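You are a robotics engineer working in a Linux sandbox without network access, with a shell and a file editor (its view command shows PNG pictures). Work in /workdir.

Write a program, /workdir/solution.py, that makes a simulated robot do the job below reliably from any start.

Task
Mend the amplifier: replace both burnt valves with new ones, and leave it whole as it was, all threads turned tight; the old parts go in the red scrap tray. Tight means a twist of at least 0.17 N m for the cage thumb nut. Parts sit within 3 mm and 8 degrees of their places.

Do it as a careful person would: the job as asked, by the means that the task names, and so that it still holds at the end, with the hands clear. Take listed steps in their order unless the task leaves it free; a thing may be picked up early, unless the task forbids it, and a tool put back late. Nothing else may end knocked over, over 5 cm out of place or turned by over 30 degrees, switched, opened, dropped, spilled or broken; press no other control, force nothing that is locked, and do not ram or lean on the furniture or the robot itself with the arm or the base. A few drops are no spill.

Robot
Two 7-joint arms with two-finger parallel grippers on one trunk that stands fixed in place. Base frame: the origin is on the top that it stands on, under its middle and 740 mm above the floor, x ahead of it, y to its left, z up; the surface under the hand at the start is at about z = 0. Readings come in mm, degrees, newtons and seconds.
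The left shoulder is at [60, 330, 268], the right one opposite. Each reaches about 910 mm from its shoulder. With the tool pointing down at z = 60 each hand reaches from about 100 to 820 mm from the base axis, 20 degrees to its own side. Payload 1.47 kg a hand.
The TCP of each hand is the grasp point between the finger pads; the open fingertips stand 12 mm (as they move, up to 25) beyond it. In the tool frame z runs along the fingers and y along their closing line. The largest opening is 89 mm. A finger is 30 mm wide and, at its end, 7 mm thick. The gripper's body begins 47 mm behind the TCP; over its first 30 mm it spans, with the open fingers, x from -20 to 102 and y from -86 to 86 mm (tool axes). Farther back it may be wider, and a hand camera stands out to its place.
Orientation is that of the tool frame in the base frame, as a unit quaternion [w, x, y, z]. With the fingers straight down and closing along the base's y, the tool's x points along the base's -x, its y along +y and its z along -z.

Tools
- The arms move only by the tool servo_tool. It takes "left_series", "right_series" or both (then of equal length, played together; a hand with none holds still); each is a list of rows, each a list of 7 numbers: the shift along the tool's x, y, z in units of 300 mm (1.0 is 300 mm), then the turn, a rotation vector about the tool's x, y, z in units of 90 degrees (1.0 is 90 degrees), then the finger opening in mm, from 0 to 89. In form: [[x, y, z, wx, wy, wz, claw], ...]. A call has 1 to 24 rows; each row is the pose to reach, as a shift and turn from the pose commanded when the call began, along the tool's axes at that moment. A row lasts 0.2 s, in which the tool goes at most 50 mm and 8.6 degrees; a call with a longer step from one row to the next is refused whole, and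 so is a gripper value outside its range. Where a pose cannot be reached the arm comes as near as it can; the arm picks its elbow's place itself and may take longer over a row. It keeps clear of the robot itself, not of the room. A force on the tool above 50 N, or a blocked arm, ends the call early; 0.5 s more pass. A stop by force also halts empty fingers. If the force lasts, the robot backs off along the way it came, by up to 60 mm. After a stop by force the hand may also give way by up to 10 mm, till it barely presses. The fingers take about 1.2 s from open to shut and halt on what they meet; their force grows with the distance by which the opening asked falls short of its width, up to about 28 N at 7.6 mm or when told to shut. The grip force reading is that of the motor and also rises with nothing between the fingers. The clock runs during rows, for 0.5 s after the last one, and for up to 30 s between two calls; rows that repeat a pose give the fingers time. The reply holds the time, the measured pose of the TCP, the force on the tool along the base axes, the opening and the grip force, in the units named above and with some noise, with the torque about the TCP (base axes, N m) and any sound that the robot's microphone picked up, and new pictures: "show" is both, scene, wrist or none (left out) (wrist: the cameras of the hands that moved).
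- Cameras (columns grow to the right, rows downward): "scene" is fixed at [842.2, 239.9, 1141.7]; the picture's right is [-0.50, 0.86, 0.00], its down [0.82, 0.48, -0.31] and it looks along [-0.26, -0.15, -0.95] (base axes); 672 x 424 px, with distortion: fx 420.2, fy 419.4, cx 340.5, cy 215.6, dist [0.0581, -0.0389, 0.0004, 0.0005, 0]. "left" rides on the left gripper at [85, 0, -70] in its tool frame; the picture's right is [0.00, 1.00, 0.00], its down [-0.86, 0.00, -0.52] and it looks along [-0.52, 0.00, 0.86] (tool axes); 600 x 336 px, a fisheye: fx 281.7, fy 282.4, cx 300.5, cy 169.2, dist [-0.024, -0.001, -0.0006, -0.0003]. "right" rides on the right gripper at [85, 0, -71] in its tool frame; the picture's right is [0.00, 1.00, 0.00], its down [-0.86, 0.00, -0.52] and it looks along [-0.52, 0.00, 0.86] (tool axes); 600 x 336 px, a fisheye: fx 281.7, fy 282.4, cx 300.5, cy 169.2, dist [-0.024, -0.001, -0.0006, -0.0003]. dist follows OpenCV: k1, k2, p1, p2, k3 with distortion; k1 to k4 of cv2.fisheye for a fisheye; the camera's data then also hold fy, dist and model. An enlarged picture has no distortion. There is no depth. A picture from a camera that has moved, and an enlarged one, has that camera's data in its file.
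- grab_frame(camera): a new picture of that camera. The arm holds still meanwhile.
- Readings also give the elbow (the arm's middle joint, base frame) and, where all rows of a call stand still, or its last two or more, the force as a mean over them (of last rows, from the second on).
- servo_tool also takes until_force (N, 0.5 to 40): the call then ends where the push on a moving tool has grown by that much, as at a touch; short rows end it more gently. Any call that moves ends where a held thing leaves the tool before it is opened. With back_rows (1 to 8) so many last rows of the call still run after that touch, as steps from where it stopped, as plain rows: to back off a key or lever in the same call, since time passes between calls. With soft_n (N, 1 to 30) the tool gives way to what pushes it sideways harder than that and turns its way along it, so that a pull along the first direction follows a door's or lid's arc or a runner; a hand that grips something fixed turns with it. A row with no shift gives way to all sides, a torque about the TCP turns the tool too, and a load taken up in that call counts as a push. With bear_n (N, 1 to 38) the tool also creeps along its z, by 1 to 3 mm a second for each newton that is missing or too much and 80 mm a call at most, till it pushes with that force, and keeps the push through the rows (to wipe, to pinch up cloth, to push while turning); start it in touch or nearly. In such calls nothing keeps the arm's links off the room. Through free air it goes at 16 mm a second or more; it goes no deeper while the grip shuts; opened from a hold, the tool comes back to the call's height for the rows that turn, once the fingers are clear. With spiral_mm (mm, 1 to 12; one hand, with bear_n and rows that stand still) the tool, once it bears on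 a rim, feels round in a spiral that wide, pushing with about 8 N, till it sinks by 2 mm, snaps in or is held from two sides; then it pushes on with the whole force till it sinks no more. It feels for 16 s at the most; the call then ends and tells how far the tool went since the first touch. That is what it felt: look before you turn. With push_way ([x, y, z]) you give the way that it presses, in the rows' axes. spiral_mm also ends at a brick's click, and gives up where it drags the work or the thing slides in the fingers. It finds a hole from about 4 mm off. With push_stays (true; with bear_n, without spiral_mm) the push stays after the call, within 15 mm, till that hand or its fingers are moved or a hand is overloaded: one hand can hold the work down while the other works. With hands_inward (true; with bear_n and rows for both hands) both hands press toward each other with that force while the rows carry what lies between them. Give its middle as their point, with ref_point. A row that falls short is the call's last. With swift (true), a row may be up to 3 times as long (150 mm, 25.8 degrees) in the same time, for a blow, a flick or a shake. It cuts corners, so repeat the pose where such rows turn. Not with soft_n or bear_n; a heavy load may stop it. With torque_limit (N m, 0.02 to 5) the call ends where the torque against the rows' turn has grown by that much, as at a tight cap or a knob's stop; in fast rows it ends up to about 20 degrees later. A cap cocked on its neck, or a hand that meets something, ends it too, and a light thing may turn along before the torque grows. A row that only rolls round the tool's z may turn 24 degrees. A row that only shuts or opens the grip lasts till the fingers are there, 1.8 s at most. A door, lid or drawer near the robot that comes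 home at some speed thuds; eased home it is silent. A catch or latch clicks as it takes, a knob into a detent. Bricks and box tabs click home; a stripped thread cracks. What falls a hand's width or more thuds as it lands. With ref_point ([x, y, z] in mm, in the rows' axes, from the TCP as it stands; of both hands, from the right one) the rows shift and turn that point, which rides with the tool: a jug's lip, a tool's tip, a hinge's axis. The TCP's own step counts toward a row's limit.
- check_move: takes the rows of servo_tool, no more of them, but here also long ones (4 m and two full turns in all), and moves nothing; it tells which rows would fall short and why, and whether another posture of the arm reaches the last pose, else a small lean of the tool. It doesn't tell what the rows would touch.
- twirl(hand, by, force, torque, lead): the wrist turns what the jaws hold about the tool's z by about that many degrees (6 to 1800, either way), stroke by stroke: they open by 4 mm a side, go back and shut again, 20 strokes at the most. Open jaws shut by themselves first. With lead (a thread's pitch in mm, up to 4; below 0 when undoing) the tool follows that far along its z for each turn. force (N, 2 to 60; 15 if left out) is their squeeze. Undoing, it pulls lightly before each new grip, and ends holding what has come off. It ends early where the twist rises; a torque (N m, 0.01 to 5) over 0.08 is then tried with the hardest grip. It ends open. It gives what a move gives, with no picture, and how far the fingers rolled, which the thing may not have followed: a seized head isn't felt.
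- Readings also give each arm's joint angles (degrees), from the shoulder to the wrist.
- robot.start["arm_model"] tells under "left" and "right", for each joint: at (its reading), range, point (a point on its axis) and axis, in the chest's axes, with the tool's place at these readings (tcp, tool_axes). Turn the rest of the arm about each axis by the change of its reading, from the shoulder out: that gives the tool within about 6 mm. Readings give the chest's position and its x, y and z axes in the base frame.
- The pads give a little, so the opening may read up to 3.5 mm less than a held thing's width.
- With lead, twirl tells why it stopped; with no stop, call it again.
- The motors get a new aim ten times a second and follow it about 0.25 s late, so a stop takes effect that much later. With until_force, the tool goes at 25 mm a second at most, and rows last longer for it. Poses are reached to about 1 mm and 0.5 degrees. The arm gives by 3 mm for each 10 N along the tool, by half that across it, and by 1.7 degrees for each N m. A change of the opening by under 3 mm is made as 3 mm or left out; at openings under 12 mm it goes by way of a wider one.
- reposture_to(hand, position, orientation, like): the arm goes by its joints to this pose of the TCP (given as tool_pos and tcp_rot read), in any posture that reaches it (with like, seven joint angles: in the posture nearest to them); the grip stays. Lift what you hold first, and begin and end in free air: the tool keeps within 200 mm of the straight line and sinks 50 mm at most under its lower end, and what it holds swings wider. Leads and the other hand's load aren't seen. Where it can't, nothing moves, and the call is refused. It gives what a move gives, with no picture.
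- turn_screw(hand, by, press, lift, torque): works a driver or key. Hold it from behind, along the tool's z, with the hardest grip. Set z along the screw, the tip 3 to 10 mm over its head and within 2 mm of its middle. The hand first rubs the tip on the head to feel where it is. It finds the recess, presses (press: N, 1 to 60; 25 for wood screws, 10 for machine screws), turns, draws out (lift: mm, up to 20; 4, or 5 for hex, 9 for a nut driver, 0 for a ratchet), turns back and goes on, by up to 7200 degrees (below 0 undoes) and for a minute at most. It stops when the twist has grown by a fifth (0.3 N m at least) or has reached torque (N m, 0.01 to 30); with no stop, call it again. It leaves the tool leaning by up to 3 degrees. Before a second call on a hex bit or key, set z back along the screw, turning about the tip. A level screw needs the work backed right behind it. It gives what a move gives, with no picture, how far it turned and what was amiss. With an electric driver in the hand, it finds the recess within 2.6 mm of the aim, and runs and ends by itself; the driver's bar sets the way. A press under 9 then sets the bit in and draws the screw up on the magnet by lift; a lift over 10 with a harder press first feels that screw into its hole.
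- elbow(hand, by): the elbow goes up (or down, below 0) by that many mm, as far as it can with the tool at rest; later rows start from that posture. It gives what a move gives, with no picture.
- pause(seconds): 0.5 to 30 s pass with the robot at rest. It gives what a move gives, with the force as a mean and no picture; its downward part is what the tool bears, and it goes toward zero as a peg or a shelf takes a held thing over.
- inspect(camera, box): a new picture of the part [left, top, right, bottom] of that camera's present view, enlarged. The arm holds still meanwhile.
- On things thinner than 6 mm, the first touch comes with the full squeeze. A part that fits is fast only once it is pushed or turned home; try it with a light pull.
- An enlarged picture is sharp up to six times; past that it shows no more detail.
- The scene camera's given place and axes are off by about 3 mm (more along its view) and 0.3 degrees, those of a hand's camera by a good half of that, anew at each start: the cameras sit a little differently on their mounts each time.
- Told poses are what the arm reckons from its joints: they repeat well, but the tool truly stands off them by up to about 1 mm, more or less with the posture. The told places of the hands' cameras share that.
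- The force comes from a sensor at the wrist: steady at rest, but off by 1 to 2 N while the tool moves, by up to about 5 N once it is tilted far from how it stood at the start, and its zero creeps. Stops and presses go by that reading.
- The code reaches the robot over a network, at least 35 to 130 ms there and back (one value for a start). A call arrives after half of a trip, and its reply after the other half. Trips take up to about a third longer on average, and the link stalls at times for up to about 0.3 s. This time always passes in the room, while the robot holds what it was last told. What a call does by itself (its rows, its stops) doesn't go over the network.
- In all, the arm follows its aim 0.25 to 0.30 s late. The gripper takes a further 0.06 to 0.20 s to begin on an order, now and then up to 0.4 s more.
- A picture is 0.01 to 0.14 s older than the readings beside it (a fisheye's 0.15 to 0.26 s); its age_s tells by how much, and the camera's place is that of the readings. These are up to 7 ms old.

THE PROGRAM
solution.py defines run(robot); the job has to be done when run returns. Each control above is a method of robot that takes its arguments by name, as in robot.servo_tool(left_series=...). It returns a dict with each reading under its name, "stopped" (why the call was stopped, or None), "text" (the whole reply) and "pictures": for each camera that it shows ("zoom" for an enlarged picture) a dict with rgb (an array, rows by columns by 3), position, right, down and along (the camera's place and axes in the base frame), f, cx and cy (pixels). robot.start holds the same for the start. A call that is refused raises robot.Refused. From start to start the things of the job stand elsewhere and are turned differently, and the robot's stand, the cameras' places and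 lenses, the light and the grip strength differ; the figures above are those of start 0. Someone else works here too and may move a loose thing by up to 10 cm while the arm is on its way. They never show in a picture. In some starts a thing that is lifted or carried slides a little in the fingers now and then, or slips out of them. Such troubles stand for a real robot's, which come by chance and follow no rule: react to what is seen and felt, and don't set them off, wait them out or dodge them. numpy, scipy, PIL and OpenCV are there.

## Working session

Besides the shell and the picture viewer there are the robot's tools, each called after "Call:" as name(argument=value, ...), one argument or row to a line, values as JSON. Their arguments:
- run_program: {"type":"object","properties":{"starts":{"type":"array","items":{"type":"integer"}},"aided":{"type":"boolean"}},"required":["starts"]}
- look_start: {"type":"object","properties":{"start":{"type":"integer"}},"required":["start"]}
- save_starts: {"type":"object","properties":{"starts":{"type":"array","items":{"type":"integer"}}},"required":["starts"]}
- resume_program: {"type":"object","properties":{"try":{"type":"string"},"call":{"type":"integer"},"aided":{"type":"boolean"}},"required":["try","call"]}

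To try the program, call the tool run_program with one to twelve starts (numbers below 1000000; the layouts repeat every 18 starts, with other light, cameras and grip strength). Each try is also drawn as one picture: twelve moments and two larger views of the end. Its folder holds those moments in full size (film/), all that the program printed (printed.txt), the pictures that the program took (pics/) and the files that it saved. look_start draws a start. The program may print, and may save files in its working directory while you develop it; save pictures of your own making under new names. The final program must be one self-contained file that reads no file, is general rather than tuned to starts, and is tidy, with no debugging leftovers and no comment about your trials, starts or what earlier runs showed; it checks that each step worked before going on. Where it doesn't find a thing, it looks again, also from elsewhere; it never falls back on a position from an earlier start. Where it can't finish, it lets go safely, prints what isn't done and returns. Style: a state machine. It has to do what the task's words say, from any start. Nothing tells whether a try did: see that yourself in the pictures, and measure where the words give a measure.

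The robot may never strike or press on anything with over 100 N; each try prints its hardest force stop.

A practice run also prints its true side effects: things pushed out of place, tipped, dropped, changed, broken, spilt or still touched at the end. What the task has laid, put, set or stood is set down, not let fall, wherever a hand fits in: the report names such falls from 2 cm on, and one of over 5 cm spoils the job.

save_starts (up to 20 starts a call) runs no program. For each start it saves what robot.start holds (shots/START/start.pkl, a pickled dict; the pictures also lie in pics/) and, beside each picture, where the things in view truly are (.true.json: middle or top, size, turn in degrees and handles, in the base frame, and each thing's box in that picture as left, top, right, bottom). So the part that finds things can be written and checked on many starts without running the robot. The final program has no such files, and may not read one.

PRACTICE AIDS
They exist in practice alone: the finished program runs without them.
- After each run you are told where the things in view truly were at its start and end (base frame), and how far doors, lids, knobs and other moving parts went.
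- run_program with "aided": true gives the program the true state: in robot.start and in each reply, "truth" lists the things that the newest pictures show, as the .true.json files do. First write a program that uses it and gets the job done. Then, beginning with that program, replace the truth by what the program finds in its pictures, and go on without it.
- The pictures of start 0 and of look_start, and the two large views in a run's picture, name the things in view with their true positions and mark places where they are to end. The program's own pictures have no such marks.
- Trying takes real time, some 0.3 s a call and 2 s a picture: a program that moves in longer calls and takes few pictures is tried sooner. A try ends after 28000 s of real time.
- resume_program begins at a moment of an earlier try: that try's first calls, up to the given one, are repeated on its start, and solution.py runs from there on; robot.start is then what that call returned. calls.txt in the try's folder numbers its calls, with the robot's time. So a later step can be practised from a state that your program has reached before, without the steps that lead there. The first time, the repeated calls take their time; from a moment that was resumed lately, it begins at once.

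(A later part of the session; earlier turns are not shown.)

```bash
cd /workdir; cat src/a_geom.py src/b_arm.py
```

```text
"""Mends the amplifier: takes off the thumb nuts and the cage, scraps the two burnt valves, plugs in the new ones
with their stripes to the arrows, and puts the cage back under tight nuts.

Lengths are in mm, angles in degrees, forces in N. Things are found roughly by their colours and then exactly by
fitting their outlines to pictures. The state machine is the class Job, at the end."""

import collections
import copy
import functools
import itertools
import math

import cv2
import numpy as np
from scipy import ndimage, spatial
from scipy.spatial.transform import Rotation

EX, EY, EZ = np.eye(3)
DOWN = np.diag([-1.0, 1.0, -1.0])
HANDS = ("left", "right")


# ---------------------------------------------------------------- geometry

def vec(*values):
    return np.array(values, float)


def norm(v):
    return float(np.linalg.norm(v))


def unit(v):
    return np.asarray(v, float) / max(norm(v), 1e-12)


def wrap(degrees, period=360.0):
    return (degrees + period / 2) % period - period / 2


def turn(axis, degrees):
    return Rotation.from_rotvec(unit(axis) * math.radians(degrees)).as_matrix()


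def rotvec(R):
    return Rotation.from_matrix(R).as_rotvec(degrees=True)


def from_rotvec(w):
    return Rotation.from_rotvec(w, degrees=True).as_matrix()


def heading(v):
    return math.degrees(math.atan2(v[1], v[0]))


def level(degrees):
    return vec(math.cos(math.radians(degrees)), math.sin(math.radians(degrees)), 0)


def angle_between(a, b):
    return math.degrees(math.acos(np.clip(unit(a) @ unit(b), -1, 1)))


def axes_from(z, x):
    """The frame with this z whose x lies as near to the given x as it can."""
    z = unit(z)
    x = unit(x - (x @ z) * z)
    return np.column_stack([x, np.cross(z, x), z])


def pointing_down(camera_side, lean=0.0):
    """Tool axes with the camera at that heading; a lean swings the fingers toward the camera's side."""
    return axes_from(-EZ, level(camera_side)) @ turn(EY, lean)


class Pose:
    """A rigid placement: a frame's origin p and axes R."""

    def __init__(self, p, R):
        self.p, self.R = np.array(p, float), np.array(R, float)

    def __mul__(self, other):
        return Pose(self.p + self.R @ other.p, self.R @ other.R)

    def __call__(self, points):
        return np.asarray(points, float) @ self.R.T + self.p

    def inverse(self):
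        return Pose(-self.R.T @ self.p, self.R.T)

    def moved(self, shift):
        return Pose(self.p + shift, self.R)

    def advanced(self, distance):
        return self.moved(self.R[:, 2] * distance)

    def toward(self, other, share):
        w = rotvec(self.R.T @ other.R)
        return Pose(self.p + share * (other.p - self.p), self.R @ from_rotvec(share * w))

    def gap(self, other):
        return norm(other.p - self.p), norm(rotvec(self.R.T @ other.R))

    @property
    def yaw(self):
        return heading(self.R[:, 0])


def flat_pose(x, y, yaw, z=0.0):
    return Pose([x, y, z], turn(EZ, yaw))


# A box is a (pose, low corner, high corner).

def box(pose, xs, ys, zs):
    return pose, vec(min(xs), min(ys), min(zs)), vec(max(xs), max(ys), max(zs))


def rod(a, b, radius):
    way = b - a
    return box(Pose(a, axes_from(way, np.cross(way, EZ + 0.01 * EX))), (-radius, radius), (-radius, radius),
               (-radius / 2, norm(way) + radius / 2))


def hidden_by(boxes, eye, points):
    """Which points lie behind one of the boxes, seen from the eye."""
    hidden = np.zeros(points.shape[:-1], bool)
    for pose, low, high in boxes:
        inverse = pose.inverse()
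        start = inverse(eye)
        way = inverse(points) - start
        way[np.abs(way) < 1e-9] = 1e-9
        a, b = (low - start) / way, (high - start) / way
        enter, leave = np.minimum(a, b).max(-1), np.maximum(a, b).min(-1)
        hidden |= (enter < leave) & (enter < 1) & (leave > 0)
    return hidden


def distance_to(boxes, points):
    """How far each point is from the nearest box; negative inside one."""
    nearest = np.full(points.shape[:-1], np.inf)
    for pose, low, high in boxes:
        beyond = np.abs(pose.inverse()(points) - (low + high) / 2) - (high - low) / 2
        nearest = np.minimum(nearest, np.linalg.norm(np.maximum(beyond, 0), axis=-1) + np.minimum(beyond.max(-1), 0))
    return nearest


# ---------------------------------------------------------------- arms

class Setback(Exception):
    """A step did not work."""


class Kinematics:
    """One arm's joint chain, from the model that the robot gives at the start."""

    def __init__(self, model, chest):
        self.rest = np.array(model["at"], float)
        self.low, self.high = np.array(model["range"], float).T
        self.points = chest(model["point"])
        self.axes = np.array([unit(chest.R @ a) for a in model["axis"]])
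        u, _, vt = np.linalg.svd(chest.R @ np.array(model["tool_axes"]).T)
        self.tool = Pose(chest(model["tcp"]), u @ vt)
        self.shoulder = self.points[0]

    def forward(self, joints):
        """The tool's pose, and each joint's point and axis."""
        turns = Rotation.from_rotvec(self.axes * np.radians(joints - self.rest)[:, None]).as_matrix()
        p, R = np.zeros(3), np.eye(3)
        points, axes = np.empty((7, 3)), np.empty((7, 3))
        for i in range(7):
            points[i], axes[i] = p + R @ self.points[i], R @ self.axes[i]
            R = R @ turns[i]
            p = points[i] - R @ self.points[i]
        return Pose(p, R) * self.tool, points, axes

    def swivel(self, joints):
        """How far the elbow has swung from the top, about the line from shoulder to wrist."""
        points = self.forward(joints)[1]
        return abs(heading(axes_from(points[4] - points[0], EZ).T @ (points[3] - points[0])))

    def solve(self, pose, seed, margin=4.0, upright=False):
        """Joint angles near the seed, the elbow a little higher or right on top, that reach the pose; or None.

        The last joint is left free."""
        joints = np.array(seed, float)
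        low, high = np.r_[self.low[:6] + margin, -720], np.r_[self.high[:6] - margin, 720]
        joints[2] -= 0.1 * wrap(joints[2], 180)
        if upright:
            joints[2] = low[2] = high[2] = 0.0
        for _ in range(40):
            tool, points, axes = self.forward(joints)
            error = np.r_[(pose.p - tool.p) / 300, np.radians(rotvec(pose.R @ tool.R.T))]
            if norm(error) < 3e-3:
                return joints
            J = np.vstack([np.cross(axes, tool.p - points).T / 300, axes.T])
            error *= min(1.0, 0.4 / norm(error))
            for _ in range(2):
                step = J.T @ np.linalg.solve(J @ J.T + (1e-4 + 0.02 * norm(error)) * np.eye(6), error)
                J = J * (np.where(step > 0, high - joints, joints - low) > 0.01)
            joints = np.clip(joints + np.degrees(step), low, high)
        return None


def fingertip(opening):
    """How far the fingertips stand beyond the TCP."""
    return math.sqrt(55 ** 2 - (opening / 2 - 9) ** 2) - 29.3


def gripper_points(opening):
    """Points on the skin of the gripper and its camera, in the tool frame."""
    pad, tip = opening / 2, fingertip(opening)
    finger = [(pad, tip), (pad + 3.5, tip), (pad, tip - 10), (pad, tip - 25)]
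    finger += [(pad + 7 + 0.4 * back, tip - back) for back in (0, 2.5, 5, 8, 11, 15, 20, 28, 38, 50, 61)]
    points = [(x, side * y, z) for y, z in finger for side in (-1, 1) for x in (-15, -7.5, 0, 7.5, 15)]
    points += [(x, y * (pad + 41), -47) for x in (-20, -7, 7, 20) for y in np.linspace(-1, 1, 11)]
    points += [(38 * math.cos(a), (58 if z > -160 else 40) * math.sin(a), z) for a in np.arange(12) * math.pi / 6
               for z in (-78, -96, -114, -132, -150, -175, -200, -230, -260, -290)]
    connector = [(-58, y, z) for y in (-22, 0, 22) for z in (-78, -93, -108, -123)]
    camera = [(x, y, -47) for x in np.linspace(32, 102, 7) for y in (-26, -13, 0, 13, 26)]
    camera += [(113, y, z) for y in (-20, 0, 20) for z in (-70, -100)]
    return np.array(points + connector + camera)


class Arm:
    """One hand: its readings, the pose it was last told, and its moves."""

    def __init__(self, link, side):
        self.link, self.side = link, side
        start = link.latest
        chest = Pose(start["chest position"], np.array(start["chest axes"]).T)
        self.chain = Kinematics(start["arm_model"][side], chest)
        self.aim = self.pose
        self.claw = min(89.0, self.opening)
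        self.camera = self.load = None

    def reading(self, name):
        return np.array(self.link.latest[f"{self.side}_{name}"], float)

    @property
    def pose(self):
        w, x, y, z = self.reading("tcp_rot")
        return Pose(self.reading("tool_pos"), Rotation.from_quat([x, y, z, w]).as_matrix())

    @property
    def joints(self):
        return self.reading("joint angles")

    @property
    def force(self):
        return self.reading("wrist_force")

    @property
    def torque(self):
        return self.reading("wrist_torque")

    @property
    def opening(self):
        return float(self.reading("opening"))

    def finger_boxes(self):
        tool, pad, tip = self.pose, self.opening / 2, fingertip(self.opening)
        return [item for side in (-1, 1) for item in (
            box(tool, (-16, 16), (side * (pad - 0.5), side * (pad + 10)), (tip - 40, tip + 1)),
            box(tool, (-18, 18), (side * (pad + 2), side * (pad + 38)), (-60, tip - 30)))]

    def shape(self, with_camera=True):
        """Boxes round the arm as it stands."""
        tool, points = self.pose, self.chain.forward(self.joints)[1]
        boxes = [rod(points[a], points[b], radius) for a, b, radius in ((0, 2, 68), (3, 4, 85), (4, 6, 56))]
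        boxes += [rod(points[0] * (1, 1, 0), points[0], 65), box(tool, (-54, 38), (-60, 60), (-150, -55))]
        return boxes + self.finger_boxes() + ([box(tool, (30, 104), (-30, 30), (-120, -47))] if with_camera else [])

    def play(self, steps, **options):
        """Runs (pose, opening) rows. Returns why the call was stopped, or None."""
        for first in range(0, len(steps), 24):
            part, rows, roll = steps[first:first + 24], [], np.zeros(3)
            for pose, claw in part:
                shift = self.aim.inverse() * pose
                w = rotvec(shift.R)
                if norm(w) > 1e-6 and norm(w - roll) > 180:
                    w = w - 360 * unit(w)
                roll = w
                rows.append([*map(float, shift.p / 300), *map(float, w / 90), float(claw)])
            stopped = self.link.call("servo_tool", **{f"{self.side}_series": rows}, **options)["stopped"]
            way = [self.aim] + [pose for pose, _ in part]
            self.aim, self.claw = part[-1]
            distance, angle = self.aim.gap(self.pose)
            if stopped and "row's line" in stopped:
                self.aim = self.nearest_on(way)
            elif stopped or "bear_n" in options or (distance > 15 or angle > 5) and norm(self.force) < 10:
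                self.aim = self.pose
            if stopped:
                return stopped
        return None

    def nearest_on(self, way):
        """The pose on a chain of rows that is nearest to the measured one."""
        here = self.pose
        poses = [a.toward(b, share) for a, b in zip(way, way[1:]) for share in np.linspace(0, 1, 41)]
        return min(poses, key=lambda pose: math.hypot(*pose.gap(here)))

    def line(self, start, end, claw, step=45.0, twist=8.0):
        distance, angle = start.gap(end)
        count = max(1, math.ceil(distance / step), math.ceil(angle / twist))
        return [(start.toward(end, k / count), claw) for k in range(1, count + 1)]

    def go(self, *poses, claw=None, step=45.0, twist=8.0, rest=0, **options):
        """Moves through the poses on straight lines."""
        claw = self.claw if claw is None else claw
        steps, start = [], self.aim
        for pose in poses:
            steps += self.line(start, pose, claw, step, twist)
            start = pose
        return self.play(steps + steps[-1:] * rest, **options)

    def arm_room(self, joints, obstacles):
        """How much room the forearm has to spare from the first of two lists of boxes, and the upper arm from the other."""
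        points = self.chain.forward(joints)[1]
        return vec(distance_to(obstacles[0], np.linspace(points[3], points[4], 8)).min() - 95,
                   distance_to(obstacles[1], np.linspace(points[0], points[2], 13)[4:]).min() - 85)

    def column_gap(self, pose):
        """How near the gripper and its camera come to the axis of the arm's own column."""
        corners = pose([(102, 0, -70), (0, 60, -100), (0, -60, -100), (-54, 0, -100)])
        return np.linalg.norm((corners - self.chain.shoulder)[:, :2], axis=1).min()

    def course(self, goal, start, joints, obstacles=((), ())):
        """The poses on a straight way to the goal and the joint angles at its end, or None.

        It rolls the way round that keeps the wrist off its stop, never lets the wrist straighten out, keeps the
        arm off the obstacles and the gripper off the column."""
        swing = unit(np.cross(start.R[:, 2], goal.R[:, 2])) * angle_between(start.R[:, 2], goal.R[:, 2])
        roll = rotvec((from_rotvec(swing) @ start.R).T @ goal.R)[2]

        def way(twist):
            count = max(1, math.ceil(norm(goal.p - start.p) / 45), math.ceil(abs(twist) / 20 + norm(swing) / 10))
            return [Pose(start.p + s * (goal.p - start.p), from_rotvec(s * swing) @ start.R @ turn(EZ, s * twist))
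                    for s in np.arange(1, count + 1) / count]

        least_bend, least_room = min(18.0, joints[5]), np.minimum(0, self.arm_room(joints, obstacles) - 3)
        for pose in way(roll)[-1::-2][::-1]:
            joints = self.chain.solve(pose, joints)
            if joints is None or joints[5] < least_bend or np.any(self.arm_room(joints, obstacles) < least_room):
                return None
        tool, _, axes = self.chain.forward(joints)
        roll += (wrap(joints[6]) - joints[6]) * np.sign(axes[6] @ tool.R[:, 2])
        joints[6] = wrap(joints[6])
        poses = way(roll)
        if abs(joints[6]) > self.chain.high[6] or min(map(self.column_gap, poses)) < min(110, self.column_gap(start) - 3):
            return None
        return poses, joints

    def settle(self, goal):
        """Trims the aim if the tool has come to rest beside the goal."""
        here = self.pose
        miss = goal.p - here.p
        if norm(np.cross(miss, goal.R[:, 2])) > 1.0 or here.gap(goal)[1] > 0.7:
            self.go(Pose(self.aim.p + 0.7 * miss, goal.R @ here.R.T @ self.aim.R))

    def grip(self, claw, rest=0):
        self.play([(self.aim, claw)] * (1 + rest))
        return self.opening

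    def rolls(self, start, degrees, claw, advance=0.0, twist=23.5):
        count = max(1, math.ceil(abs(degrees) / twist))
        return [(start * Pose(EZ * advance * k / count, turn(EZ, degrees * k / count)), claw)
                for k in range(1, count + 1)]

    def roll_room(self):
        """How far the wrist can roll about the tool's z: (back, forth), the first one negative."""
        tool, _, axes = self.chain.forward(self.joints)
        ends = np.sign(axes[6] @ tool.R[:, 2]) * (vec(self.chain.low[6], self.chain.high[6]) - self.joints[6])
        return ends.min(), ends.max()


class Link:
    """The robot's controls, with the newest readings and the number of snaps heard."""

    def __init__(self, robot):
        self.robot, self.latest, self.snaps = robot, dict(robot.start), 0

    def call(self, control, **arguments):
        reply = getattr(self.robot, control)(**arguments)
        self.latest.update(reply)
        self.snaps += any("heard" in line and "snap" in line for line in reply["text"].splitlines())
        return reply
```

```bash
cd /workdir; cat src/f_things.py src/g_room.py
```

```text
# ---------------------------------------------------------------- the things of the job
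# The amplifier's frame lies on the table under the middle of the cage, x along it, the arrows toward -y.

DECK, SOCKET_TOP, STUD_TOP, TRANSFORMER_TOP = 50.0, 54.0, 153.0, 110.0
CAGE_HEIGHT, NUT_HEIGHT, BLOCK_HEIGHT, TRAY_FLOOR = 92.5, 12.0, 23.0, 3.0
POST_X, SOCKET_X, HOLE_X = 68.0, 26.0, 37.0
CAGE_TOP = DECK + CAGE_HEIGHT
LEAFLET_BOARD = Pose((0, -96, 0), turn(EX, -27.2))
NUT_ON_RIM, NUT_TOPPLING = Pose((-NUT_HEIGHT / 2, 0, 11.8), axes_from(EX, EZ)), Pose(EZ * 18, turn(EY, -48))


def cage_pattern(floor):
    top = floor + CAGE_HEIGHT
    return [(spots(both(0, 16, 32, 48), (-17, 0, 17), top) + spots(both(79), both(21), top), "red", 3),
            (spots(both(100, 115), (-15, 0, 15), top) + spots(both(0, 35, 70), both(42), top), "red", -2)]


def on_leaflet(*places):
    return [(across, -96 + 136 * z / 265, z) for across, z in places]


AMPLIFIER_PATTERN = [(spots(both(116, 139, 162), (15, 33), TRANSFORMER_TOP), "dark", 2),
                     (spots(both(0, 20, 40, 60, 70), (-62, -52), DECK), "pale", -1),
                     (spots(both(26), [-36], DECK), "yellow", 0.3),
                     (spots(both(100, 115), (-65, -50, -35), DECK), "pale", 0.5),
                     (spots(both(139), (-28, 76), TRANSFORMER_TOP) + spots(both(186), (15, 33), TRANSFORMER_TOP)
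                      + spots(both(0, 40), (45, 65), DECK), "dark", -1)]
TRAY_PATTERN = [(spots(both(0, 30, 64), both(0, 45, 89), 15), "red", 1),
                (spots(both(88), both(0, 40, 80), 15) + spots(both(0, 28, 56), both(113), 15), "red", -1)]
BLOCK_PATTERN = [(spots(both(0, 18, 50, 69), both(29), BLOCK_HEIGHT) + spots(both(0, 66), [0], BLOCK_HEIGHT), "wood", 1),
                 (spots(both(0, 30, 60), both(45), BLOCK_HEIGHT) + spots(both(85), both(0, 22), BLOCK_HEIGHT),
                  "wood", -1)]
LEAFLET_PATTERN = [(on_leaflet((-42, 80), (43, 72), (85, 72), (181, 72), (-20, 50), (15, 50), (131, 44),
                               (-182, 190), (-90, 180)), "dark", 1),
                   (on_leaflet((-12, 80), (10, 80), (122, 62), (144, 62), (134, 198)), "red", 1),
                   (on_leaflet(*((x, z) for x in (-138, -40, 0, 40, 100, 165) for z in (16, 110)), (63, 72), (-65, 72)),
                    "pale", 1)]


def nut_pattern(floor):
    top = floor + NUT_HEIGHT
    return [(ring(8, 8, top), "yellow", 1), (ring(24, 12, top), "yellow", -1)]


def amplifier_boxes(pose):
    boxes = [box(pose, both(180), (-75, 75), (0, DECK)), box(pose, both(70), (-89, -75), (12, 38))]
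    for side in (-1, 1):
        boxes += [box(pose, (side * 109, side * 169), (9, 39), (DECK, TRANSFORMER_TOP)),
                  box(pose, (side * 113, side * 165), (-14, 62), (DECK, 104)),
                  box(pose, (side * 132, side * 158), (-61, -35), (DECK, 100)),
                  box(pose, (side * POST_X - 5, side * POST_X + 5), both(5), (DECK, STUD_TOP))]
    return boxes


def cage_box(pose):
    """The cage's frame lies in the middle of its lower rim."""
    return box(pose, both(84), both(26), (0, CAGE_HEIGHT))


def tray_boxes(pose):
    return [box(pose, both(75), both(100), (0, TRAY_FLOOR))] + [
        wall for side in (-1, 1) for wall in (box(pose, (side * 71, side * 75), both(100), (0, 30)),
                                              box(pose, both(75), (side * 96, side * 100), (0, 30)))]


def block_boxes(pose):
    return [box(pose, both(75), both(35), (0, BLOCK_HEIGHT))]


def leaflet_boxes(pose):
    return [box(pose * LEAFLET_BOARD, both(215), (-8, 60), (0, 305)), box(pose, both(215), (-100, 100), (0, 10))]


def leaflet_ridge(pose):
    return box(pose * LEAFLET_BOARD, both(210), [0], [297])


def amplifier_outline(caged):
    rows = [oblong_edge(-180, 180, -75, 75, DECK, 0, 12), oblong_edge(-75, 75, -68, -47, DECK, 1),
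            oblong_edge(109, 169, 9, 39, TRANSFORMER_TOP), oblong_edge(-169, -109, 9, 39, TRANSFORMER_TOP)]
    if caged:
        rows.append(oblong_edge(-84, 84, -26, 26, CAGE_TOP))
    else:
        rows += [round_edge(vec(x, 0, SOCKET_TOP), 15, 0, 20) for x in both(SOCKET_X)]
    return lambda eye: np.vstack(rows)


def socket_outline(eye):
    holes = [round_edge(8.73 * level(22.5 + 45 * k), 1.4, 1, 8) for k in range(8)]
    keyed = round_edge(np.zeros(3), 4.3, 1, 32)
    return np.vstack(holes + [keyed[keyed[:, 0] < 3.8], round_edge(np.zeros(3), 14.3, 0, 24)])


def nut_outline(eye):
    """The nut's frame lies in the middle of its lower face."""
    face, sides = NUT_HEIGHT * (eye[2] > 0), lathe_edges([(0, 11.8), (NUT_HEIGHT, 11.8)], eye)
    if abs(eye[2] - NUT_HEIGHT / 2) < 0.15 * norm(eye):
        return sides
    return np.vstack([round_edge(EZ * face, 11.7, 0, 64), round_edge(EZ * face, 3.3, 0, 24),
                      sides[np.abs(sides[:, 2] - face) > 0.1]])


def on_edge(pose):
    """Whether a part's axis is nearer to level than to upright."""
    return abs(pose.R[2, 2]) < 0.7


def fit_loose_nut(views, near, screens):
    """The pose of a nut that lies, or stands on its rim, about at that place of a floor; or None."""
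    poses = [near * flat_pose(0, 0, yaw) * NUT_ON_RIM for yaw in range(0, 180, 8)]
    shifts = np.array(spots(*[np.arange(-12, 13, 1.5)] * 2, 0))
    merits = scan_outline(views, nut_outline, poses, shifts, 1.0, screens)
    k, j = np.unravel_index(merits.argmax(), merits.shape)
    lying = fit_outline(views, nut_outline, near, [8, 8, 0, 0, 0, 0], screens)
    standing = fit_outline(views, nut_outline, poses[k].moved(shifts[j]), [1, 2, 2, 5, 5, 0], screens)
    fit = standing if standing.support > lying.support + 0.1 else lying
    uv, seen = views[0].sees(fit.pose(ring(8, 12, NUT_HEIGHT / 2)))
    brass = np.mean([tint_of(sample(view.colours(0.8, near.p), view.project(fit.pose(ring(8, 12, 6)))), "yellow").mean() for view in views])
    if DEBUG: print('   ', round(lying.support, 2), round(lying.seen, 2), round(standing.support, 2), round(standing.seen, 2), round(brass, 2), standing.pose(EZ * 6).round(1), standing.pose.R[:, 2].round(2))
    return fit.pose if fit.support > 0.55 and fit.seen > 0.4 else None


def stud_outline(eye):
    """The stud's frame is that of a nut that sits on it."""
    top = STUD_TOP - CAGE_TOP
    sides = lathe_edges([(0, 3), (top - 1.5, 3), (top, 2)], eye, 0, 0.6)
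    return np.vstack([round_edge(EZ * top, 2, 0, 24), sides[(sides[:, 2] > 1) & (sides[:, 2] < top - 0.1)]])


def post_outline(eye):
    """The stud with the pillar under it, which shows while the cage is off."""
    pillar = lathe_edges([(-70, 4.6), (-4, 4.6)], eye, 0, 3.0)
    return np.vstack([stud_outline(eye), pillar[np.abs(pillar[:, 5]) > 0.5]])


def cage_outline(eye):
    holes = [round_edge(vec(x, 0, CAGE_HEIGHT), 3.7, 0, 24) for x in both(POST_X)]
    return np.vstack(holes + [oblong_edge(-84, 84, -26, 26, CAGE_HEIGHT, 0, 3)])


def block_outline(eye):
    return np.vstack([oblong_edge(-75, 75, -35, 35, BLOCK_HEIGHT, -1, 4)]
                     + [round_edge(vec(x, 0, BLOCK_HEIGHT), 10.5, 1, 16) for x in both(HOLE_X)])


def tray_outline(eye):
    return oblong_edge(-75, 75, -100, 100, 30, 0, 10)


# A valve's frame lies in its middle, z toward its top, x toward its stripe.
VALVE_TIP, VALVE_BASE, VALVE_TOP = -44.0, -20.0, 44.0
LYING_HEIGHT, STANDING_HEIGHT, SEATED_HEIGHT = 15.3, 54.0, 84.0
# Heights on a valve, how far to either side, the tint and its weight.
VALVE_TINTS = [((-26, -20, -14), 10, "black", 3), ((-38,), 1, "dark", 1), ((2, 10, 18), 6, "dark", 1),
               ((10, 18, 36), 8, "black", -1), ((-56, -62), 4, "dark", -1)]


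def valve_outline(eye):
    toward = unit(eye * (1, 1, 0))
    base = lathe_edges([(-30.2, 15.8), (-10.5, 15.8)], eye, 1)
    glass = lathe_edges([(-7, 14.3), (29, 14.3), (39, 12.2), (40.7, 12.1), (44.6, 6)], eye, 0, 2.0)
    rings = np.vstack([round_edge(EZ * z, r, 0, 40) for z, r in ((-10, 15.2), (27, 12.5), (40.7, 12.0))])
    rows = [base[(base[:, 2] < -10.6) | (base[:, 6:9] @ toward > -4)], glass[glass[:, 2] > -6.9],
            rings[rings[:, 6:9] @ toward > 0.3]]
    if eye[2] > VALVE_TOP + 0.3 * math.hypot(eye[0], eye[1]):
        rows.append(round_edge(EZ * 44.6, 6, 0, 24))
    if eye[2] < 0.5 * math.hypot(eye[0], eye[1]):
        spigot = lathe_edges([(-43.7, 3.4), (-40, 3.9)], eye, 1, 1.0)
        rows.append(spigot[spigot[:, 2] < -40.5])
    return np.vstack(rows)


def resting_valve(slope, floor):
    """A valve on a floor, its base over the origin, its axis along x and raised by the slope, its own x upward."""
    R = axes_from(turn(EY, -slope) @ EX, EZ)
    rise = math.sin(math.radians(slope))
    height = max(16 * math.cos(math.radians(slope)) + 10 * max(rise, 0), 24 * rise + 4)
    return Pose(EZ * (floor + height) - R[:, 2] * VALVE_BASE, R)


def base_pattern(floor):
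    """The black base of a valve that rests on that floor."""
    return [(ring(4, 4, floor + 18) + ring(10, 8, floor + 18), "black", 2), (ring(30, 12, floor + 18), "black", -1)]


def valve_colours(views, pose, heights, half_width, screens=()):
    """The colours that show across a valve at these heights."""
    colours = []
    for view in views:
        side = unit(np.cross(pose.R[:, 2], view.pose.p - pose.p))
        points = pose(np.outer(heights, EZ))[:, None] + np.outer(np.linspace(-half_width, half_width, 5), side)
        uv, seen = view.sees(points, screens)
        colours.append(sample(view.colours(1.2, pose.p), uv[seen]))
    return np.vstack(colours)


def valve_likeness(views, pose, screens):
    """How well the tints on a fitted valve suit it, from -1 to 1."""
    total = 0.0
    for heights, half_width, tint, weight in VALVE_TINTS:
        matches = 2 * tint_of(valve_colours(views, pose, heights, half_width, screens), tint) - 1
        total += weight * matches.sum() / max(len(matches), 1)
    return total / sum(abs(weight) for *_, weight in VALVE_TINTS)


def looks_burnt(views, pose):
    """Whether a valve's glass is brown."""
    r, g, b = valve_colours(views, pose, (0, 6, 12, 18, 24), 10).T + 0.03
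    return bool(np.count_nonzero((r - b) / g > 0.3) > 0.55 * len(g))


def fit_loose_valve(views, near, screens):
    """The pose of a valve that lies or leans, clear of the screens, with its base about over that point; or None."""
    poses = [flat_pose(near[0], near[1], yaw) * resting_valve(slope, near[2])
             for slope, step in ((-2, 8), (20, 10), (38, 12), (54, 15)) for yaw in range(0, 360, step)]
    shifts = np.array(spots(np.arange(-15, 16, 2.5), np.arange(-15, 16, 2.5), 0))
    spine = np.outer((-28, -12, 0, 15, 30), EZ)
    merits = scan_outline(views, valve_outline, poses, shifts, 1.5, screens)
    merits -= distance_to(screens, np.array([pose(spine) for pose in poses])[:, None] + shifts[:, None]).min(-1) < 0
    guesses, results = [], []
    for k in np.argsort(-merits.max(1)):
        if len(guesses) < 6 and all(angle_between(poses[k].R[:, 2], other.R[:, 2]) > 22 for other in guesses):
            guesses.append(poses[k].moved(shifts[merits[k].argmax()]))
    for guess in guesses:
        fit = fit_outline(views, valve_outline, guess, [3, 3, 3, 7, 7, 0], screens)
        if fit.support > 0.52 and fit.seen > 0.35 and distance_to(screens, fit.pose(spine)).min() > 5:
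            results.append((fit.support + 0.4 * valve_likeness(views, fit.pose, screens), fit.pose))
    merit, pose = max(results, key=lambda result: result[0], default=(0, None))
    return pose if merit > 0.55 else None


def stripe_turned(views, pose, screens=()):
    """The valve's pose with its x toward the stripe, and how clearly the stripe shows."""
    angles = np.arange(0, 360, 2)
    radial = np.array([level(angle) for angle in angles])
    heights = np.r_[np.arange(-28, -11, 2), np.arange(-6, 25, 3)]
    points = pose(radial[:, None] * np.where(heights < -10, 16.2, 15.0)[:, None] + np.outer(heights, EZ))
    found, looked = np.zeros(len(angles)), np.full(len(angles), 4.0)
    for view in views:
        uv, seen = view.sees(points, screens)
        facing = ramp(radial @ unit(pose.inverse()(view.pose.p) * (1, 1, 0)), 0.25, 0.5)[:, None] * seen
        found += (tint_of(sample(view.colours(0.3, pose.p), uv), "yellow") * facing).sum(1)
        looked += facing.sum(1)
    share = found / looked
    inner, outer = (ndimage.uniform_filter1d(share, width, mode="wrap") for width in (7, 21))
    peak = int(np.argmax(inner - outer))
    near = np.arange(peak - 7, peak + 8)
    weights = np.maximum(share[near % len(angles)] - 0.3 * inner[peak], 1e-6)
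    return pose * flat_pose(0, 0, 2 * np.average(near, weights=weights)), 1.5 * (inner - outer)[peak]


# ---------------------------------------------------------------- the table's state, and room to move in

FLOOR_STEP = 6.0
EXTENTS = {"nut": (both(12.5), both(12.5), (0, NUT_HEIGHT)),
           "cage": (both(84), both(26), (0, CAGE_HEIGHT)),
           "valve": (both(14), both(14), (VALVE_TIP, VALVE_TOP))}
# For each kind of part: its outline, and the height and radius of a ball that holds what shows of it.
LOOKS = {"nut": (nut_outline, NUT_HEIGHT, 26), "cage": (cage_outline, CAGE_HEIGHT, 95), "valve": (valve_outline, 0, 48)}
PATTERNS = {"nut": (nut_pattern, [0]), "cage": (cage_pattern, np.arange(0, 180, 4)), "valve": (base_pattern, [0])}
ON_SEAT = ("fitted", "started", "mended")


class Part:
    """A nut, the cage or a valve.

    Its state is fitted (on its seat, to come off), held, loose, stray (a nut on top of something), standing (a valve
    on end), missing, lost, scrapped, started (on its seat, not yet fast) or mended (on its seat for good). rise is how far
    it stands above its seat, pose where it was last known to be, hold its pose in the frame of the tool that has it."""

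    def __init__(self, kind, name, state, seat=None):
        self.kind, self.name, self.state, self.seat = kind, name, state, seat
        self.pose = self.hold = self.width = None
        self.rise, self.misses, self.rolls = 0.0, 0, 0

    def box(self, pose):
        return box(pose, *EXTENTS[self.kind])

    def points(self, pose):
        _, low, high = self.box(pose)
        return pose(low + (high - low) * BOX_LATTICE)


class Room:
    """Where everything stands."""

    def __init__(self):
        self.amplifier = self.tray = self.block = self.leaflet = None
        self.floor = self.floor_cells = None
        self.posts = [flat_pose(x, 0, 0, CAGE_TOP) for x in both(POST_X)]
        self.nuts = [Part("nut", "thumb nut", "fitted", seat) for seat in self.posts]
        self.cage = Part("cage", "cage", "fitted", flat_pose(0, 0, 0, DECK))
        self.sockets = [flat_pose(x, 0, -90, SEATED_HEIGHT) for x in both(SOCKET_X)]
        self.burnt = [Part("valve", "burnt valve", "fitted", seat) for seat in self.sockets]
        self.new = [Part("valve", "new valve", "missing") for _ in self.sockets]
        self.parts = self.nuts + [self.cage] + self.burnt + self.new

    def where(self, part):
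        """The pose of a part that is in no hand, or None."""
        if part.state in ON_SEAT:
            return self.amplifier and (self.amplifier * part.seat).moved(EZ * part.rise)
        return None if part.state in ("held", "missing", "lost") else part.pose

    def free_seats(self, part):
        """The empty seats that would take the part."""
        seats = {"nut": self.posts, "cage": [self.cage.seat], "valve": self.sockets}[part.kind]
        return [seat for seat in seats if not any(other.seat is seat and other.state in ON_SEAT for other in self.parts)]

    def in_tray(self, point):
        return bool(np.all(np.abs(self.tray.inverse()(point)[:2]) < (66, 91)))

    def part_boxes(self, without=None):
        return [part.box(self.where(part)) for part in self.parts if part is not without and self.where(part)]

    def boxes(self, without=None):
        things = ((self.amplifier, amplifier_boxes), (self.tray, tray_boxes), (self.block, block_boxes),
                  (self.leaflet, leaflet_boxes))
        return [item for pose, shape in things if pose for item in shape(pose)] + self.part_boxes(without)

    def boxes_above(self, height, without=None):
        return [item for item in self.boxes(without) if max(item[0](np.array(item[1:]))[:, 2]) > height]

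    def clearance(self, poses, points, without=None):
        """For each tool pose, how near its points come to a thing or the table."""
        world = np.array([pose(points) for pose in poses])
        low, high = world.min((0, 1)), world.max((0, 1))
        middle = ((low + high) / 2)[None]
        near = [item for item in self.boxes(without) if distance_to([item], middle)[0] < norm(high - low) / 2 + 40]
        return np.minimum(distance_to(near, world), world[..., 2]).min(1)

    def furnish(self, views):
        """Finds the amplifier, the tray, the valve block and the leaflet. Tells whether all were found."""
        plan, caged = Plan(views, (520, 0), (320, 600), 6.0), self.cage.state in ON_SEAT
        self.leaflet = Plan(views, (300, 0), (220, 450), 6.0).locate(LEAFLET_PATTERN, np.arange(40, 140, 3))[0][1]
        things = (("amplifier", AMPLIFIER_PATTERN + (cage_pattern(DECK) if caged else []), 360, amplifier_outline(caged)),
                  ("tray", TRAY_PATTERN, 180, tray_outline), ("block", BLOCK_PATTERN, 180, block_outline))
        for name, pattern, yaws, outline in things:
            found, known = [], getattr(self, name)
            for merit, guess in plan.locate(pattern, np.arange(0, yaws, 4), 2, 100) + [(0.6, known)] * bool(known):
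                near = seek_outline(views[-4:], outline, guess, 42, 6, 3.0)
                fits = [fit_outline([view], outline, near, [5, 5, 0, 0, 0, 2], fine=1.0) for view in views[-4:]]
                shares = [fit.support * fit.seen for fit in fits]
                if merit > 0.2 and max(shares) > 0.4:
                    middle = np.median([fit.pose.p for fit, share in zip(fits, shares) if share > 0.4], 0)
                    found.append((merit + sum(shares) / 2, Pose(middle, fits[np.argmax(shares)].pose.R)))
            if not found:
                return False
            setattr(self, name, max(found, key=lambda place: place[0])[1])
        return True

    def map_floor(self, views):
        """Notes where bare table shows between the things that stand on it."""
        plan = Plan(views, (500, 0), (400, 650), FLOOR_STEP, self.boxes())
        match, seen = plan.tints(0.0, "table")
        bare = ndimage.binary_closing((match * seen).sum(0) > 0.4 * seen.sum(0), iterations=1)
        cells = plan.cells(0.0)
        corners = [pose(low + (high - low) * BOX_LATTICE) for pose, low, high in self.boxes()]
        corners = np.vstack(corners + [[(60, 330, 0), (60, -330, 0)]])[:, :2]
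        between = spatial.Delaunay(corners).find_simplex(cells[..., :2]) >= 0
        self.floor, self.floor_cells = bare & ndimage.binary_dilation(between, iterations=5), cells

    def vacate(self, part, pose):
        """Notes that a part has left that place."""
        self.floor |= distance_to([part.box(pose)], self.floor_cells + EZ * 10) < 25

    def floor_room(self, reserved=()):
        """A function that tells how far bare table reaches round each of some points."""
        bare, corner = self.floor.copy(), self.floor_cells[0, 0]
        for lift in (3, 25):
            bare &= distance_to(self.boxes() + list(reserved), self.floor_cells + EZ * lift) > FLOOR_STEP / 2
        room = ndimage.distance_transform_edt(np.pad(bare, 1))[1:-1, 1:-1] * FLOOR_STEP
        return lambda points: ndimage.map_coordinates(room, np.moveaxis(points - corner, -1, 0)[:2] / FLOOR_STEP, order=1)

    def floor_under(self, point):
        """The height of the level surface on which a thing with its middle there rests."""
        floors = [floor for floor in (TRAY_FLOOR, BLOCK_HEIGHT, DECK, TRANSFORMER_TOP, CAGE_TOP)
                  if floor < point[2] - 5 and self.bears(vec(point[0], point[1], floor))]
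        return max(floors, default=0.0)

    def bears(self, point):
        """Whether that point lies on an open, level surface."""
        things = self.boxes(self.cage) if self.cage.state not in ON_SEAT else self.boxes()
        below, above = distance_to(things, np.array([point - EZ, point + 1.2 * EZ]))
        return above > 0 and (point[2] == 0 or below < 0)

    def likely_places(self, kind, views, centre, half):
        """Where the views may show a loose part of that kind, the likeliest first: poses on the floors under them."""
        pattern, yaws = PATTERNS[kind]
        places = []
        for floor in (0.0,) if kind == "cage" else (0.0, TRAY_FLOOR, BLOCK_HEIGHT, DECK, TRANSFORMER_TOP, CAGE_TOP):
            plan = Plan(views, centre, half, 3.0 if kind == "nut" else 4.0, self.boxes_above(max(floor + 5, 35)))
            for merit, pose in plan.locate(pattern(floor), yaws, 20, 30):
                place = pose.moved(EZ * floor)
                if merit > 0.1 and self.bears(place.p) and distance_to(self.boxes(), place(EZ * 16)[None])[0] > 7:
                    far, high = max(0, norm(pose.p - plan.centre) - 120), floor > BLOCK_HEIGHT
                    places.append((merit - far / 600 - 0.25 * high, place))
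        return [pose for _, pose in sorted(places, key=lambda place: -place[0])]


def valve_grips(valve):
    """Ways to take a valve that lies or leans: (cost, use, tool pose, the valve's width there).

    The use is passing for a firm grip that leaves the top free for the other hand, else firm or pinch."""
    upright = Pose(valve.p, axes_from(valve.R[:, 2], EZ))
    slope = 90 - angle_between(valve.R[:, 2], EZ)
    pitches = (0,) if slope < 10 else (slope, slope - 15, slope + 15, slope - 30)
    grips = []
    for along, tilt, depth, pitch, side in itertools.product((-22, -18, -14, -6, 4, 12, 20), range(-32, 33, 8),
                                                             (12, 9, 6, 3, 0), pitches, (1, -1)):
        width = 32 if along < 0 else 29
        axes = turn(EZ, tilt) @ turn(EY, -pitch) @ axes_from(-EX, -side * EZ)
        tool = upright * Pose(EZ * along, axes).advanced(depth - fingertip(width))
        use = "pinch" if depth < 6 else "passing" if side > 0 and pitch == 0 and along <= -14 else "firm"
        cost = abs(tilt) / 12 + (12 - depth) / 3 + abs(along + 18) / 8 + abs(pitch - slope) / 15
        grips.append((cost, use, tool, width))
    return grips
```

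```bash
cd /workdir; cat src/dev.py; cat mock.py; cat mocks.sh; cat ed.py
```

```text
# ---- development only
import time, pickle, os, json, sys, glob, io, traceback
_call = Link.call
def note(*a):
    with open('trace.txt', 'a') as f: print(*a, file=f)
def _traced(self, control, **k):
    t = time.time()
    r = _call(self, control, **k)
    self.n = getattr(self, 'n', 0) + 1
    hs = [h for h in HANDS if h + '_series' in k or k.get('hand') == h]
    s = f"#{self.n} t={self.latest['time_s']:.1f} ({time.time()-t:.0f}r) {control[:5]}"
    for h in hs:
        L = self.latest
        s += f" {h[0]}[{len(k.get(h+'_series',[]))}] {L[h+'_tool_pos']} F{L[h+'_wrist_force']} T{L[h+'_wrist_torque']} op {L[h+'_opening']}/{L[h+'_grip_force']} j{[round(L[h+'_joint angles'][i]) for i in (0,1,2,6)]}".replace(', ', ',')
    s += ''.join(f' {a}={b}' for a, b in k.items() if a in ('until_force', 'bear_n', 'spiral_mm', 'torque_limit'))
    ex = [l[:260] for l in r['text'].split('\n') if l and not l.startswith(('left_', 'right_', 'chest', 'time_s', 'left joints', 'right joints', 'truth'))]
    if control in ('inspect', 'grab_frame'):
        key = 'zoom' if control == 'inspect' else k['camera']
        s += ' ' + k['camera']; ex = []
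        pickle.dump({'pic': r['pictures'][key], 'camera': k['camera'], 'error': {h: a.camera.error for h, a in JOB[0].scene.arms.items()},
                     'state': {a: b for a, b in self.latest.items() if a not in ('pictures', 'arm_model')}}, open(f'p{self.n:03d}.pkl', 'wb'))
    note(s, *[e.replace('the force on the tool changed by as much as was asked; the commanded pose now lies on the row\'s line, as far along as the tool got', 'FORCE') for e in ex])
    return r
Link.call = _traced
JOB = []
def P(p): return f"{p.p.round(1).tolist()} yaw {p.yaw:.1f} z{p.R[:,2].round(3).tolist()}".replace(', ', ',')
_fit = fit_outline
def fit_outline(views, outline, pose, slack, *a, **k):
    f = _fit(views, outline, pose, slack, *a, **k)
    who = sys._getframe(1).f_code.co_name
    if who not in ('fit_loose_valve', '<genexpr>'):
        note(f"     fit {who} {outline.__name__} sup {f.support:.2f} seen {f.seen:.2f} moved {(f.pose.p-pose.p).round(1).tolist()} {pose.gap(f.pose)[1]:.1f}deg -> {P(f.pose)}")
    return f
def _logged(name, show):
    inner = globals()[name]
    def outer(*a, **k):
        r = inner(*a, **k); note('     ', name, show(r)); return r
    globals()[name] = outer
_logged('mount_error', lambda r: None if r is None else r.round(2))
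_logged('stripe_turned', lambda r: f"{P(r[0])} clarity {r[1]:.2f}")
_logged('fit_loose_valve', lambda r: '0.00 None' if r is None else f"1.00 {P(r)}")
_logged('looks_burnt', str)
_likely = Room.likely_places
def _likely2(self, *a):
    r = _likely(self, *a); note('      likely', a[0], [p.p.round().astype(int).tolist() for p in r[:8]]); return r
Room.likely_places = _likely2
class _Pick(pickle.Pickler):
    def persistent_id(self, o): return 'robot' if o is JOB[0].link.robot else None
    def reducer_override(self, o):
        if isinstance(o, type) and o.__name__ in ('Job', 'Link', 'Room', 'Hand', 'Part', 'Pose', 'Camera', 'View', 'Kinematics'):
            return eval, (f"__import__('builtins').LIB['{o.__name__}']",)
        return NotImplemented
def load_job(path, robot):
    import builtins; builtins.LIB = globals()
    class U(pickle.Unpickler):
        def persistent_load(self, i): return robot
    return U(open(path, 'rb')).load()
_step = Job.step
def _stepped(self, state):
    JOB[:] = [self]
    if state not in ('choose', 'use_load'):
        n = getattr(self.link, 'n', 0)
        for v in [self.scene.lens, self.left.camera.lens, self.right.camera.lens]: v.blurred = {}
        _Pick(open(f'ck_{n:03d}_{state}.pkl', 'wb')).dump((self, state))
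        note(f'== {state} (call {n}) real {time.time()-T0:.0f}s', [p.state for p in self.room.parts])
        tr = [(t['name'][:9], t.get('centre'), t['yaw'], t.get('tilt')) for t in self.link.latest.get('truth', []) if t['name'] in ('new valve', 'cage thumb nut', 'valve cage', 'burnt valve', 'valve block')]
        if tr: note('     truth', str(tr).replace('.0', '').replace(', ', ','))
    if state in STOP_AT and getattr(self.link, 'n', 0) > N0[0]: print('stopping at', state); return None
    k = sum(self.setbacks.values())
    nxt = _step(self, state)
    if sum(self.setbacks.values()) > k:
        note('!! SETBACK', state)
        if sum(self.setbacks.values()) - N0[1] >= MAX_SETBACKS: return None
    return nxt
Job.step = _stepped
T0 = time.time(); STOP_AT = (); RESUME = None; MAX_SETBACKS = 1; N0 = [0, 0]
_run = run
def run(robot):
    if not RESUME:
        pickle.dump(dict(robot.start), open('start.pkl', 'wb'))
        job, state = Job(robot), 'survey'
        while state:
            state = job.step(state); state = globals().get('HOOK', lambda j, s: s)(job, state)
        return
    job, state = load_job(glob.glob('/workdir/runs/' + RESUME + '*')[0], robot)
    job.link.snaps = 0; job.link.latest.update(robot.start); N0[:] = job.link.n, sum(job.setbacks.values()); JOB[:] = [job]
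    state = globals().get('FIX', lambda j, s: s)(job, state)
    while state:
        state = job.step(state); state = globals().get('HOOK', lambda j, s: s)(job, state)
"""Kinematic dry run: no physics, fits succeed at their guess."""
import sys
import lab
from lab import *
G=vars(lab)
class Mock:
    def __init__(s,n):
        s.start,s.V,s.T=start(n); s.now=dict(s.start); s.t=0; s.width={'left':0,'right':0}; s.calls=0
        arms=arms_of(s.start); s.chain={h:a.chain for h,a in arms.items()}; s.aim={h:a.pose for h,a in arms.items()}; s.worst=[]
    def servo_tool(s,**k):
        h='left' if 'left_series' in k else 'right'; base=s.aim[h]; j=np.array(s.now[h+'_joint angles']); last=np.zeros(7); s.calls+=1
        assert 1<=len(k[h+'_series'])<=24
        for r in k[h+'_series']:
            r=np.array(r); f=3 if k.get('swift') else 1
            d=norm(r[:3]-last[:3])*300; a=norm(rotvec(from_rotvec(last[3:6]*90).T@from_rotvec(r[3:6]*90)))
            pure=d<1e-3 and norm(r[3:5]-last[3:5])<1e-4
            assert d<=50*f and a<=(24 if pure and f==1 else 8.6*f),(d,a,k.keys()); last=r
            assert 0<=r[6]<=89
            p=base*Pose(r[:3]*300,from_rotvec(r[3:6]*90)); q=s.chain[h].solve(p,j,0.5)
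            if q is None or abs(q[6])>178: s.worst.append((s.calls,h,p.p.round()))
            if q is not None: j=q
            s.t+=0.2
        s.aim[h]=p; x,y,z,w=Rotation.from_matrix(p.R).as_quat(); s.t+=.6
        if r[6]>s.width[h]: s.width[h]=0
        s.now.update({h+'_tool_pos':list(p.p),h+'_tcp_rot':[w,x,y,z],h+'_joint angles':list(j),h+'_opening':max(r[6],s.width[h]),'time_s':s.t})
        tight='torque_limit' in k and JOB.part.rise<0.9
        s.now[h+'_wrist_torque']=[0,0,-.3*tight]
        return dict(s.now,stopped='torque' if tight else None,text='heard: snap' if 'until_force' not in k and JOB.part in JOB.room.new and p.p[2]<117 else '')
    def elbow(s,hand,by):
        s.now[hand+'_joint angles']=list(s.chain[hand].solve(s.aim[hand],[10,-20,-10,110,0,90,0])); s.t+=2; return dict(s.now,text='')
    def inspect(s,camera,box): return dict(s.now,text='',pictures={'zoom':s.start['pictures'][camera]})
    def grab_frame(s,camera): return dict(s.now,text='',pictures={camera:s.start['pictures'][camera]})
real_fit=fit_outline
G['fit_outline']=lambda views,outline,pose,*a,**k: Fit(pose,0.8,1.0)
G['seek_outline']=lambda views,outline,pose,*a: pose
G['mount_error']=lambda *a: vec(.01,0,0)
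G['stripe_turned']=lambda v,p,s: (p*flat_pose(0,0,-90 if abs(p.R[2,2])>.9 else np.random.uniform(-180,180)),.3)
_take=Hand.close_on
def take(self,part,tool,width):
    self.link.robot.width[self.side]=0; self._w=width; g=self.grip
    def grip(c,rest=0): self.link.robot.width[self.side]=width; return g(c,rest)
    self.grip=grip; _take(self,part,tool,width); del self.grip
Hand.close_on=take
_grip=Arm.play
def play(self,steps,**k):
    if steps and steps[-1][1]<11.5: self.link.robot.width[self.side]=24.8
    return _grip(self,steps,**k)
Hand.play=play
def feel(self,goal,force,step=5):
    who=sys._getframe(1).f_code.co_name
    up={'set_down':10,'roll_away':4,'lower_onto':4+(6 if self.load and self.load.kind=='nut' else 0)}.get(who,0)
    self.go(goal.moved(EZ*up),step=5); return up>0
Hand.feel=feel
_furn=Room.furnish; _map=Room.map_floor
def furnish(self,views):
    T=JOB.link.robot.T; V=list(JOB.link.robot.V.values()); _furn(self,V)
    c=tr(T,'valve cage')[0]; self.amplifier=flat_pose(*c['centre'][:2],c['yaw']); return True
Room.furnish=furnish; Room.map_floor=lambda self,v:_map(self,list(JOB.link.robot.V.values()))
def search_block(self):
    self.left.go_home(); self.right.look(self.room.block.p,300,400,100); self.right.calibrate(block_outline,self.room.block,23,130,240)
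    for v,t in zip(self.room.new,tr(self.link.robot.T,'new valve')):
        c=np.array(t['centre'],float)
        if t['tilt']==0: v.state,v.pose='standing',flat_pose(*c[:2],t['yaw'],54)
        else:
            v.state='loose'; slope=90-t['tilt'] if t['tilt']<80 else -2
            ps=[Pose(c,(flat_pose(0,0,t['yaw']+a)*resting_valve(slope,0)).R) for a in (FLIP*90,0,180,45,135,125)]
            v.pose=next((p for p in ps if distance_to(self.room.boxes(v),p(np.outer([-28,0,28],EZ))).min()>11),ps[0])
    return 'choose'
Job.search_block=search_block
def see_loose(self,part,near,swings):
    assert len(self.look_round(near(EZ*18),95,230,swings))==2; return part.pose
Hand.see_loose=see_loose
Job.check_tray=lambda self:(self.see_tray(),'choose')[1]
Mock.Refused=type('Refused',(Exception,),{})
FLIP=1
if __name__=='__main__':
  for n in [int(a) for a in sys.argv[1:]]:
    t0=time.time(); np.random.seed(n); FLIP=1 if n<18 else -1; robot=Mock(n); JOB=job=Job(robot); state='survey'; seq=[]
    while state:
        t1=time.time()
        if state not in('choose','use_load'): seq.append(state)
        if state=='fetch_part': seq[-1]+=str(job.part.pose.p[:2].round().astype(int).tolist())
        state=job.step(state)
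        if time.time()-t1>8: seq[-1]+=f'<{time.time()-t1:.0f}s>'
        if job.setbacks: print([(v.state,v.pose.p.round(),v.pose.R[:,2].round(2)) for v in job.room.new if v.pose], job.room.block.p, job.room.block.yaw); break
    print(n,'OK' if not job.setbacks else 'FAIL',f'sim {robot.t:.0f}s calls {robot.calls} cpu {time.time()-t0:.0f}s',' '.join(s for s in seq if '<' in s or '[' in s or s in('set_aside','roll_away')),seq[-1],robot.worst[:2],flush=True)
#!/bin/bash
cd /workdir; python3 mock.py $(seq 0 17) > m_a.txt 2>&1 & 
cd /workdir; python3 mock.py $(seq 18 35) > m_b.txt 2>&1; wait
cat m_a.txt m_b.txt | grep -v "is mended" | grep -v "OK.*report \[\]$" | cut -c1-250; echo "ok: $(cat m_a.txt m_b.txt | grep -c 'OK.*report \[\]$')"; grep -h "set_aside\|<" m_a.txt m_b.txt | cut -c1-90
def sub(p, old, new):
    p='/workdir/src/'+p if not p.startswith('/') else p
    s=open(p).read(); assert s.count(old)==1,(p,old,s.count(old)); open(p,'w').write(s.replace(old,new))
def between(p, a, b, new):
    p='/workdir/src/'+p if not p.startswith('/') else p
    s=open(p).read(); assert s.count(a)==1,(p,a,s.count(a)); i=s.index(a); j=s.index(b,i); open(p,'w').write(s[:i]+new+s[j:])
```

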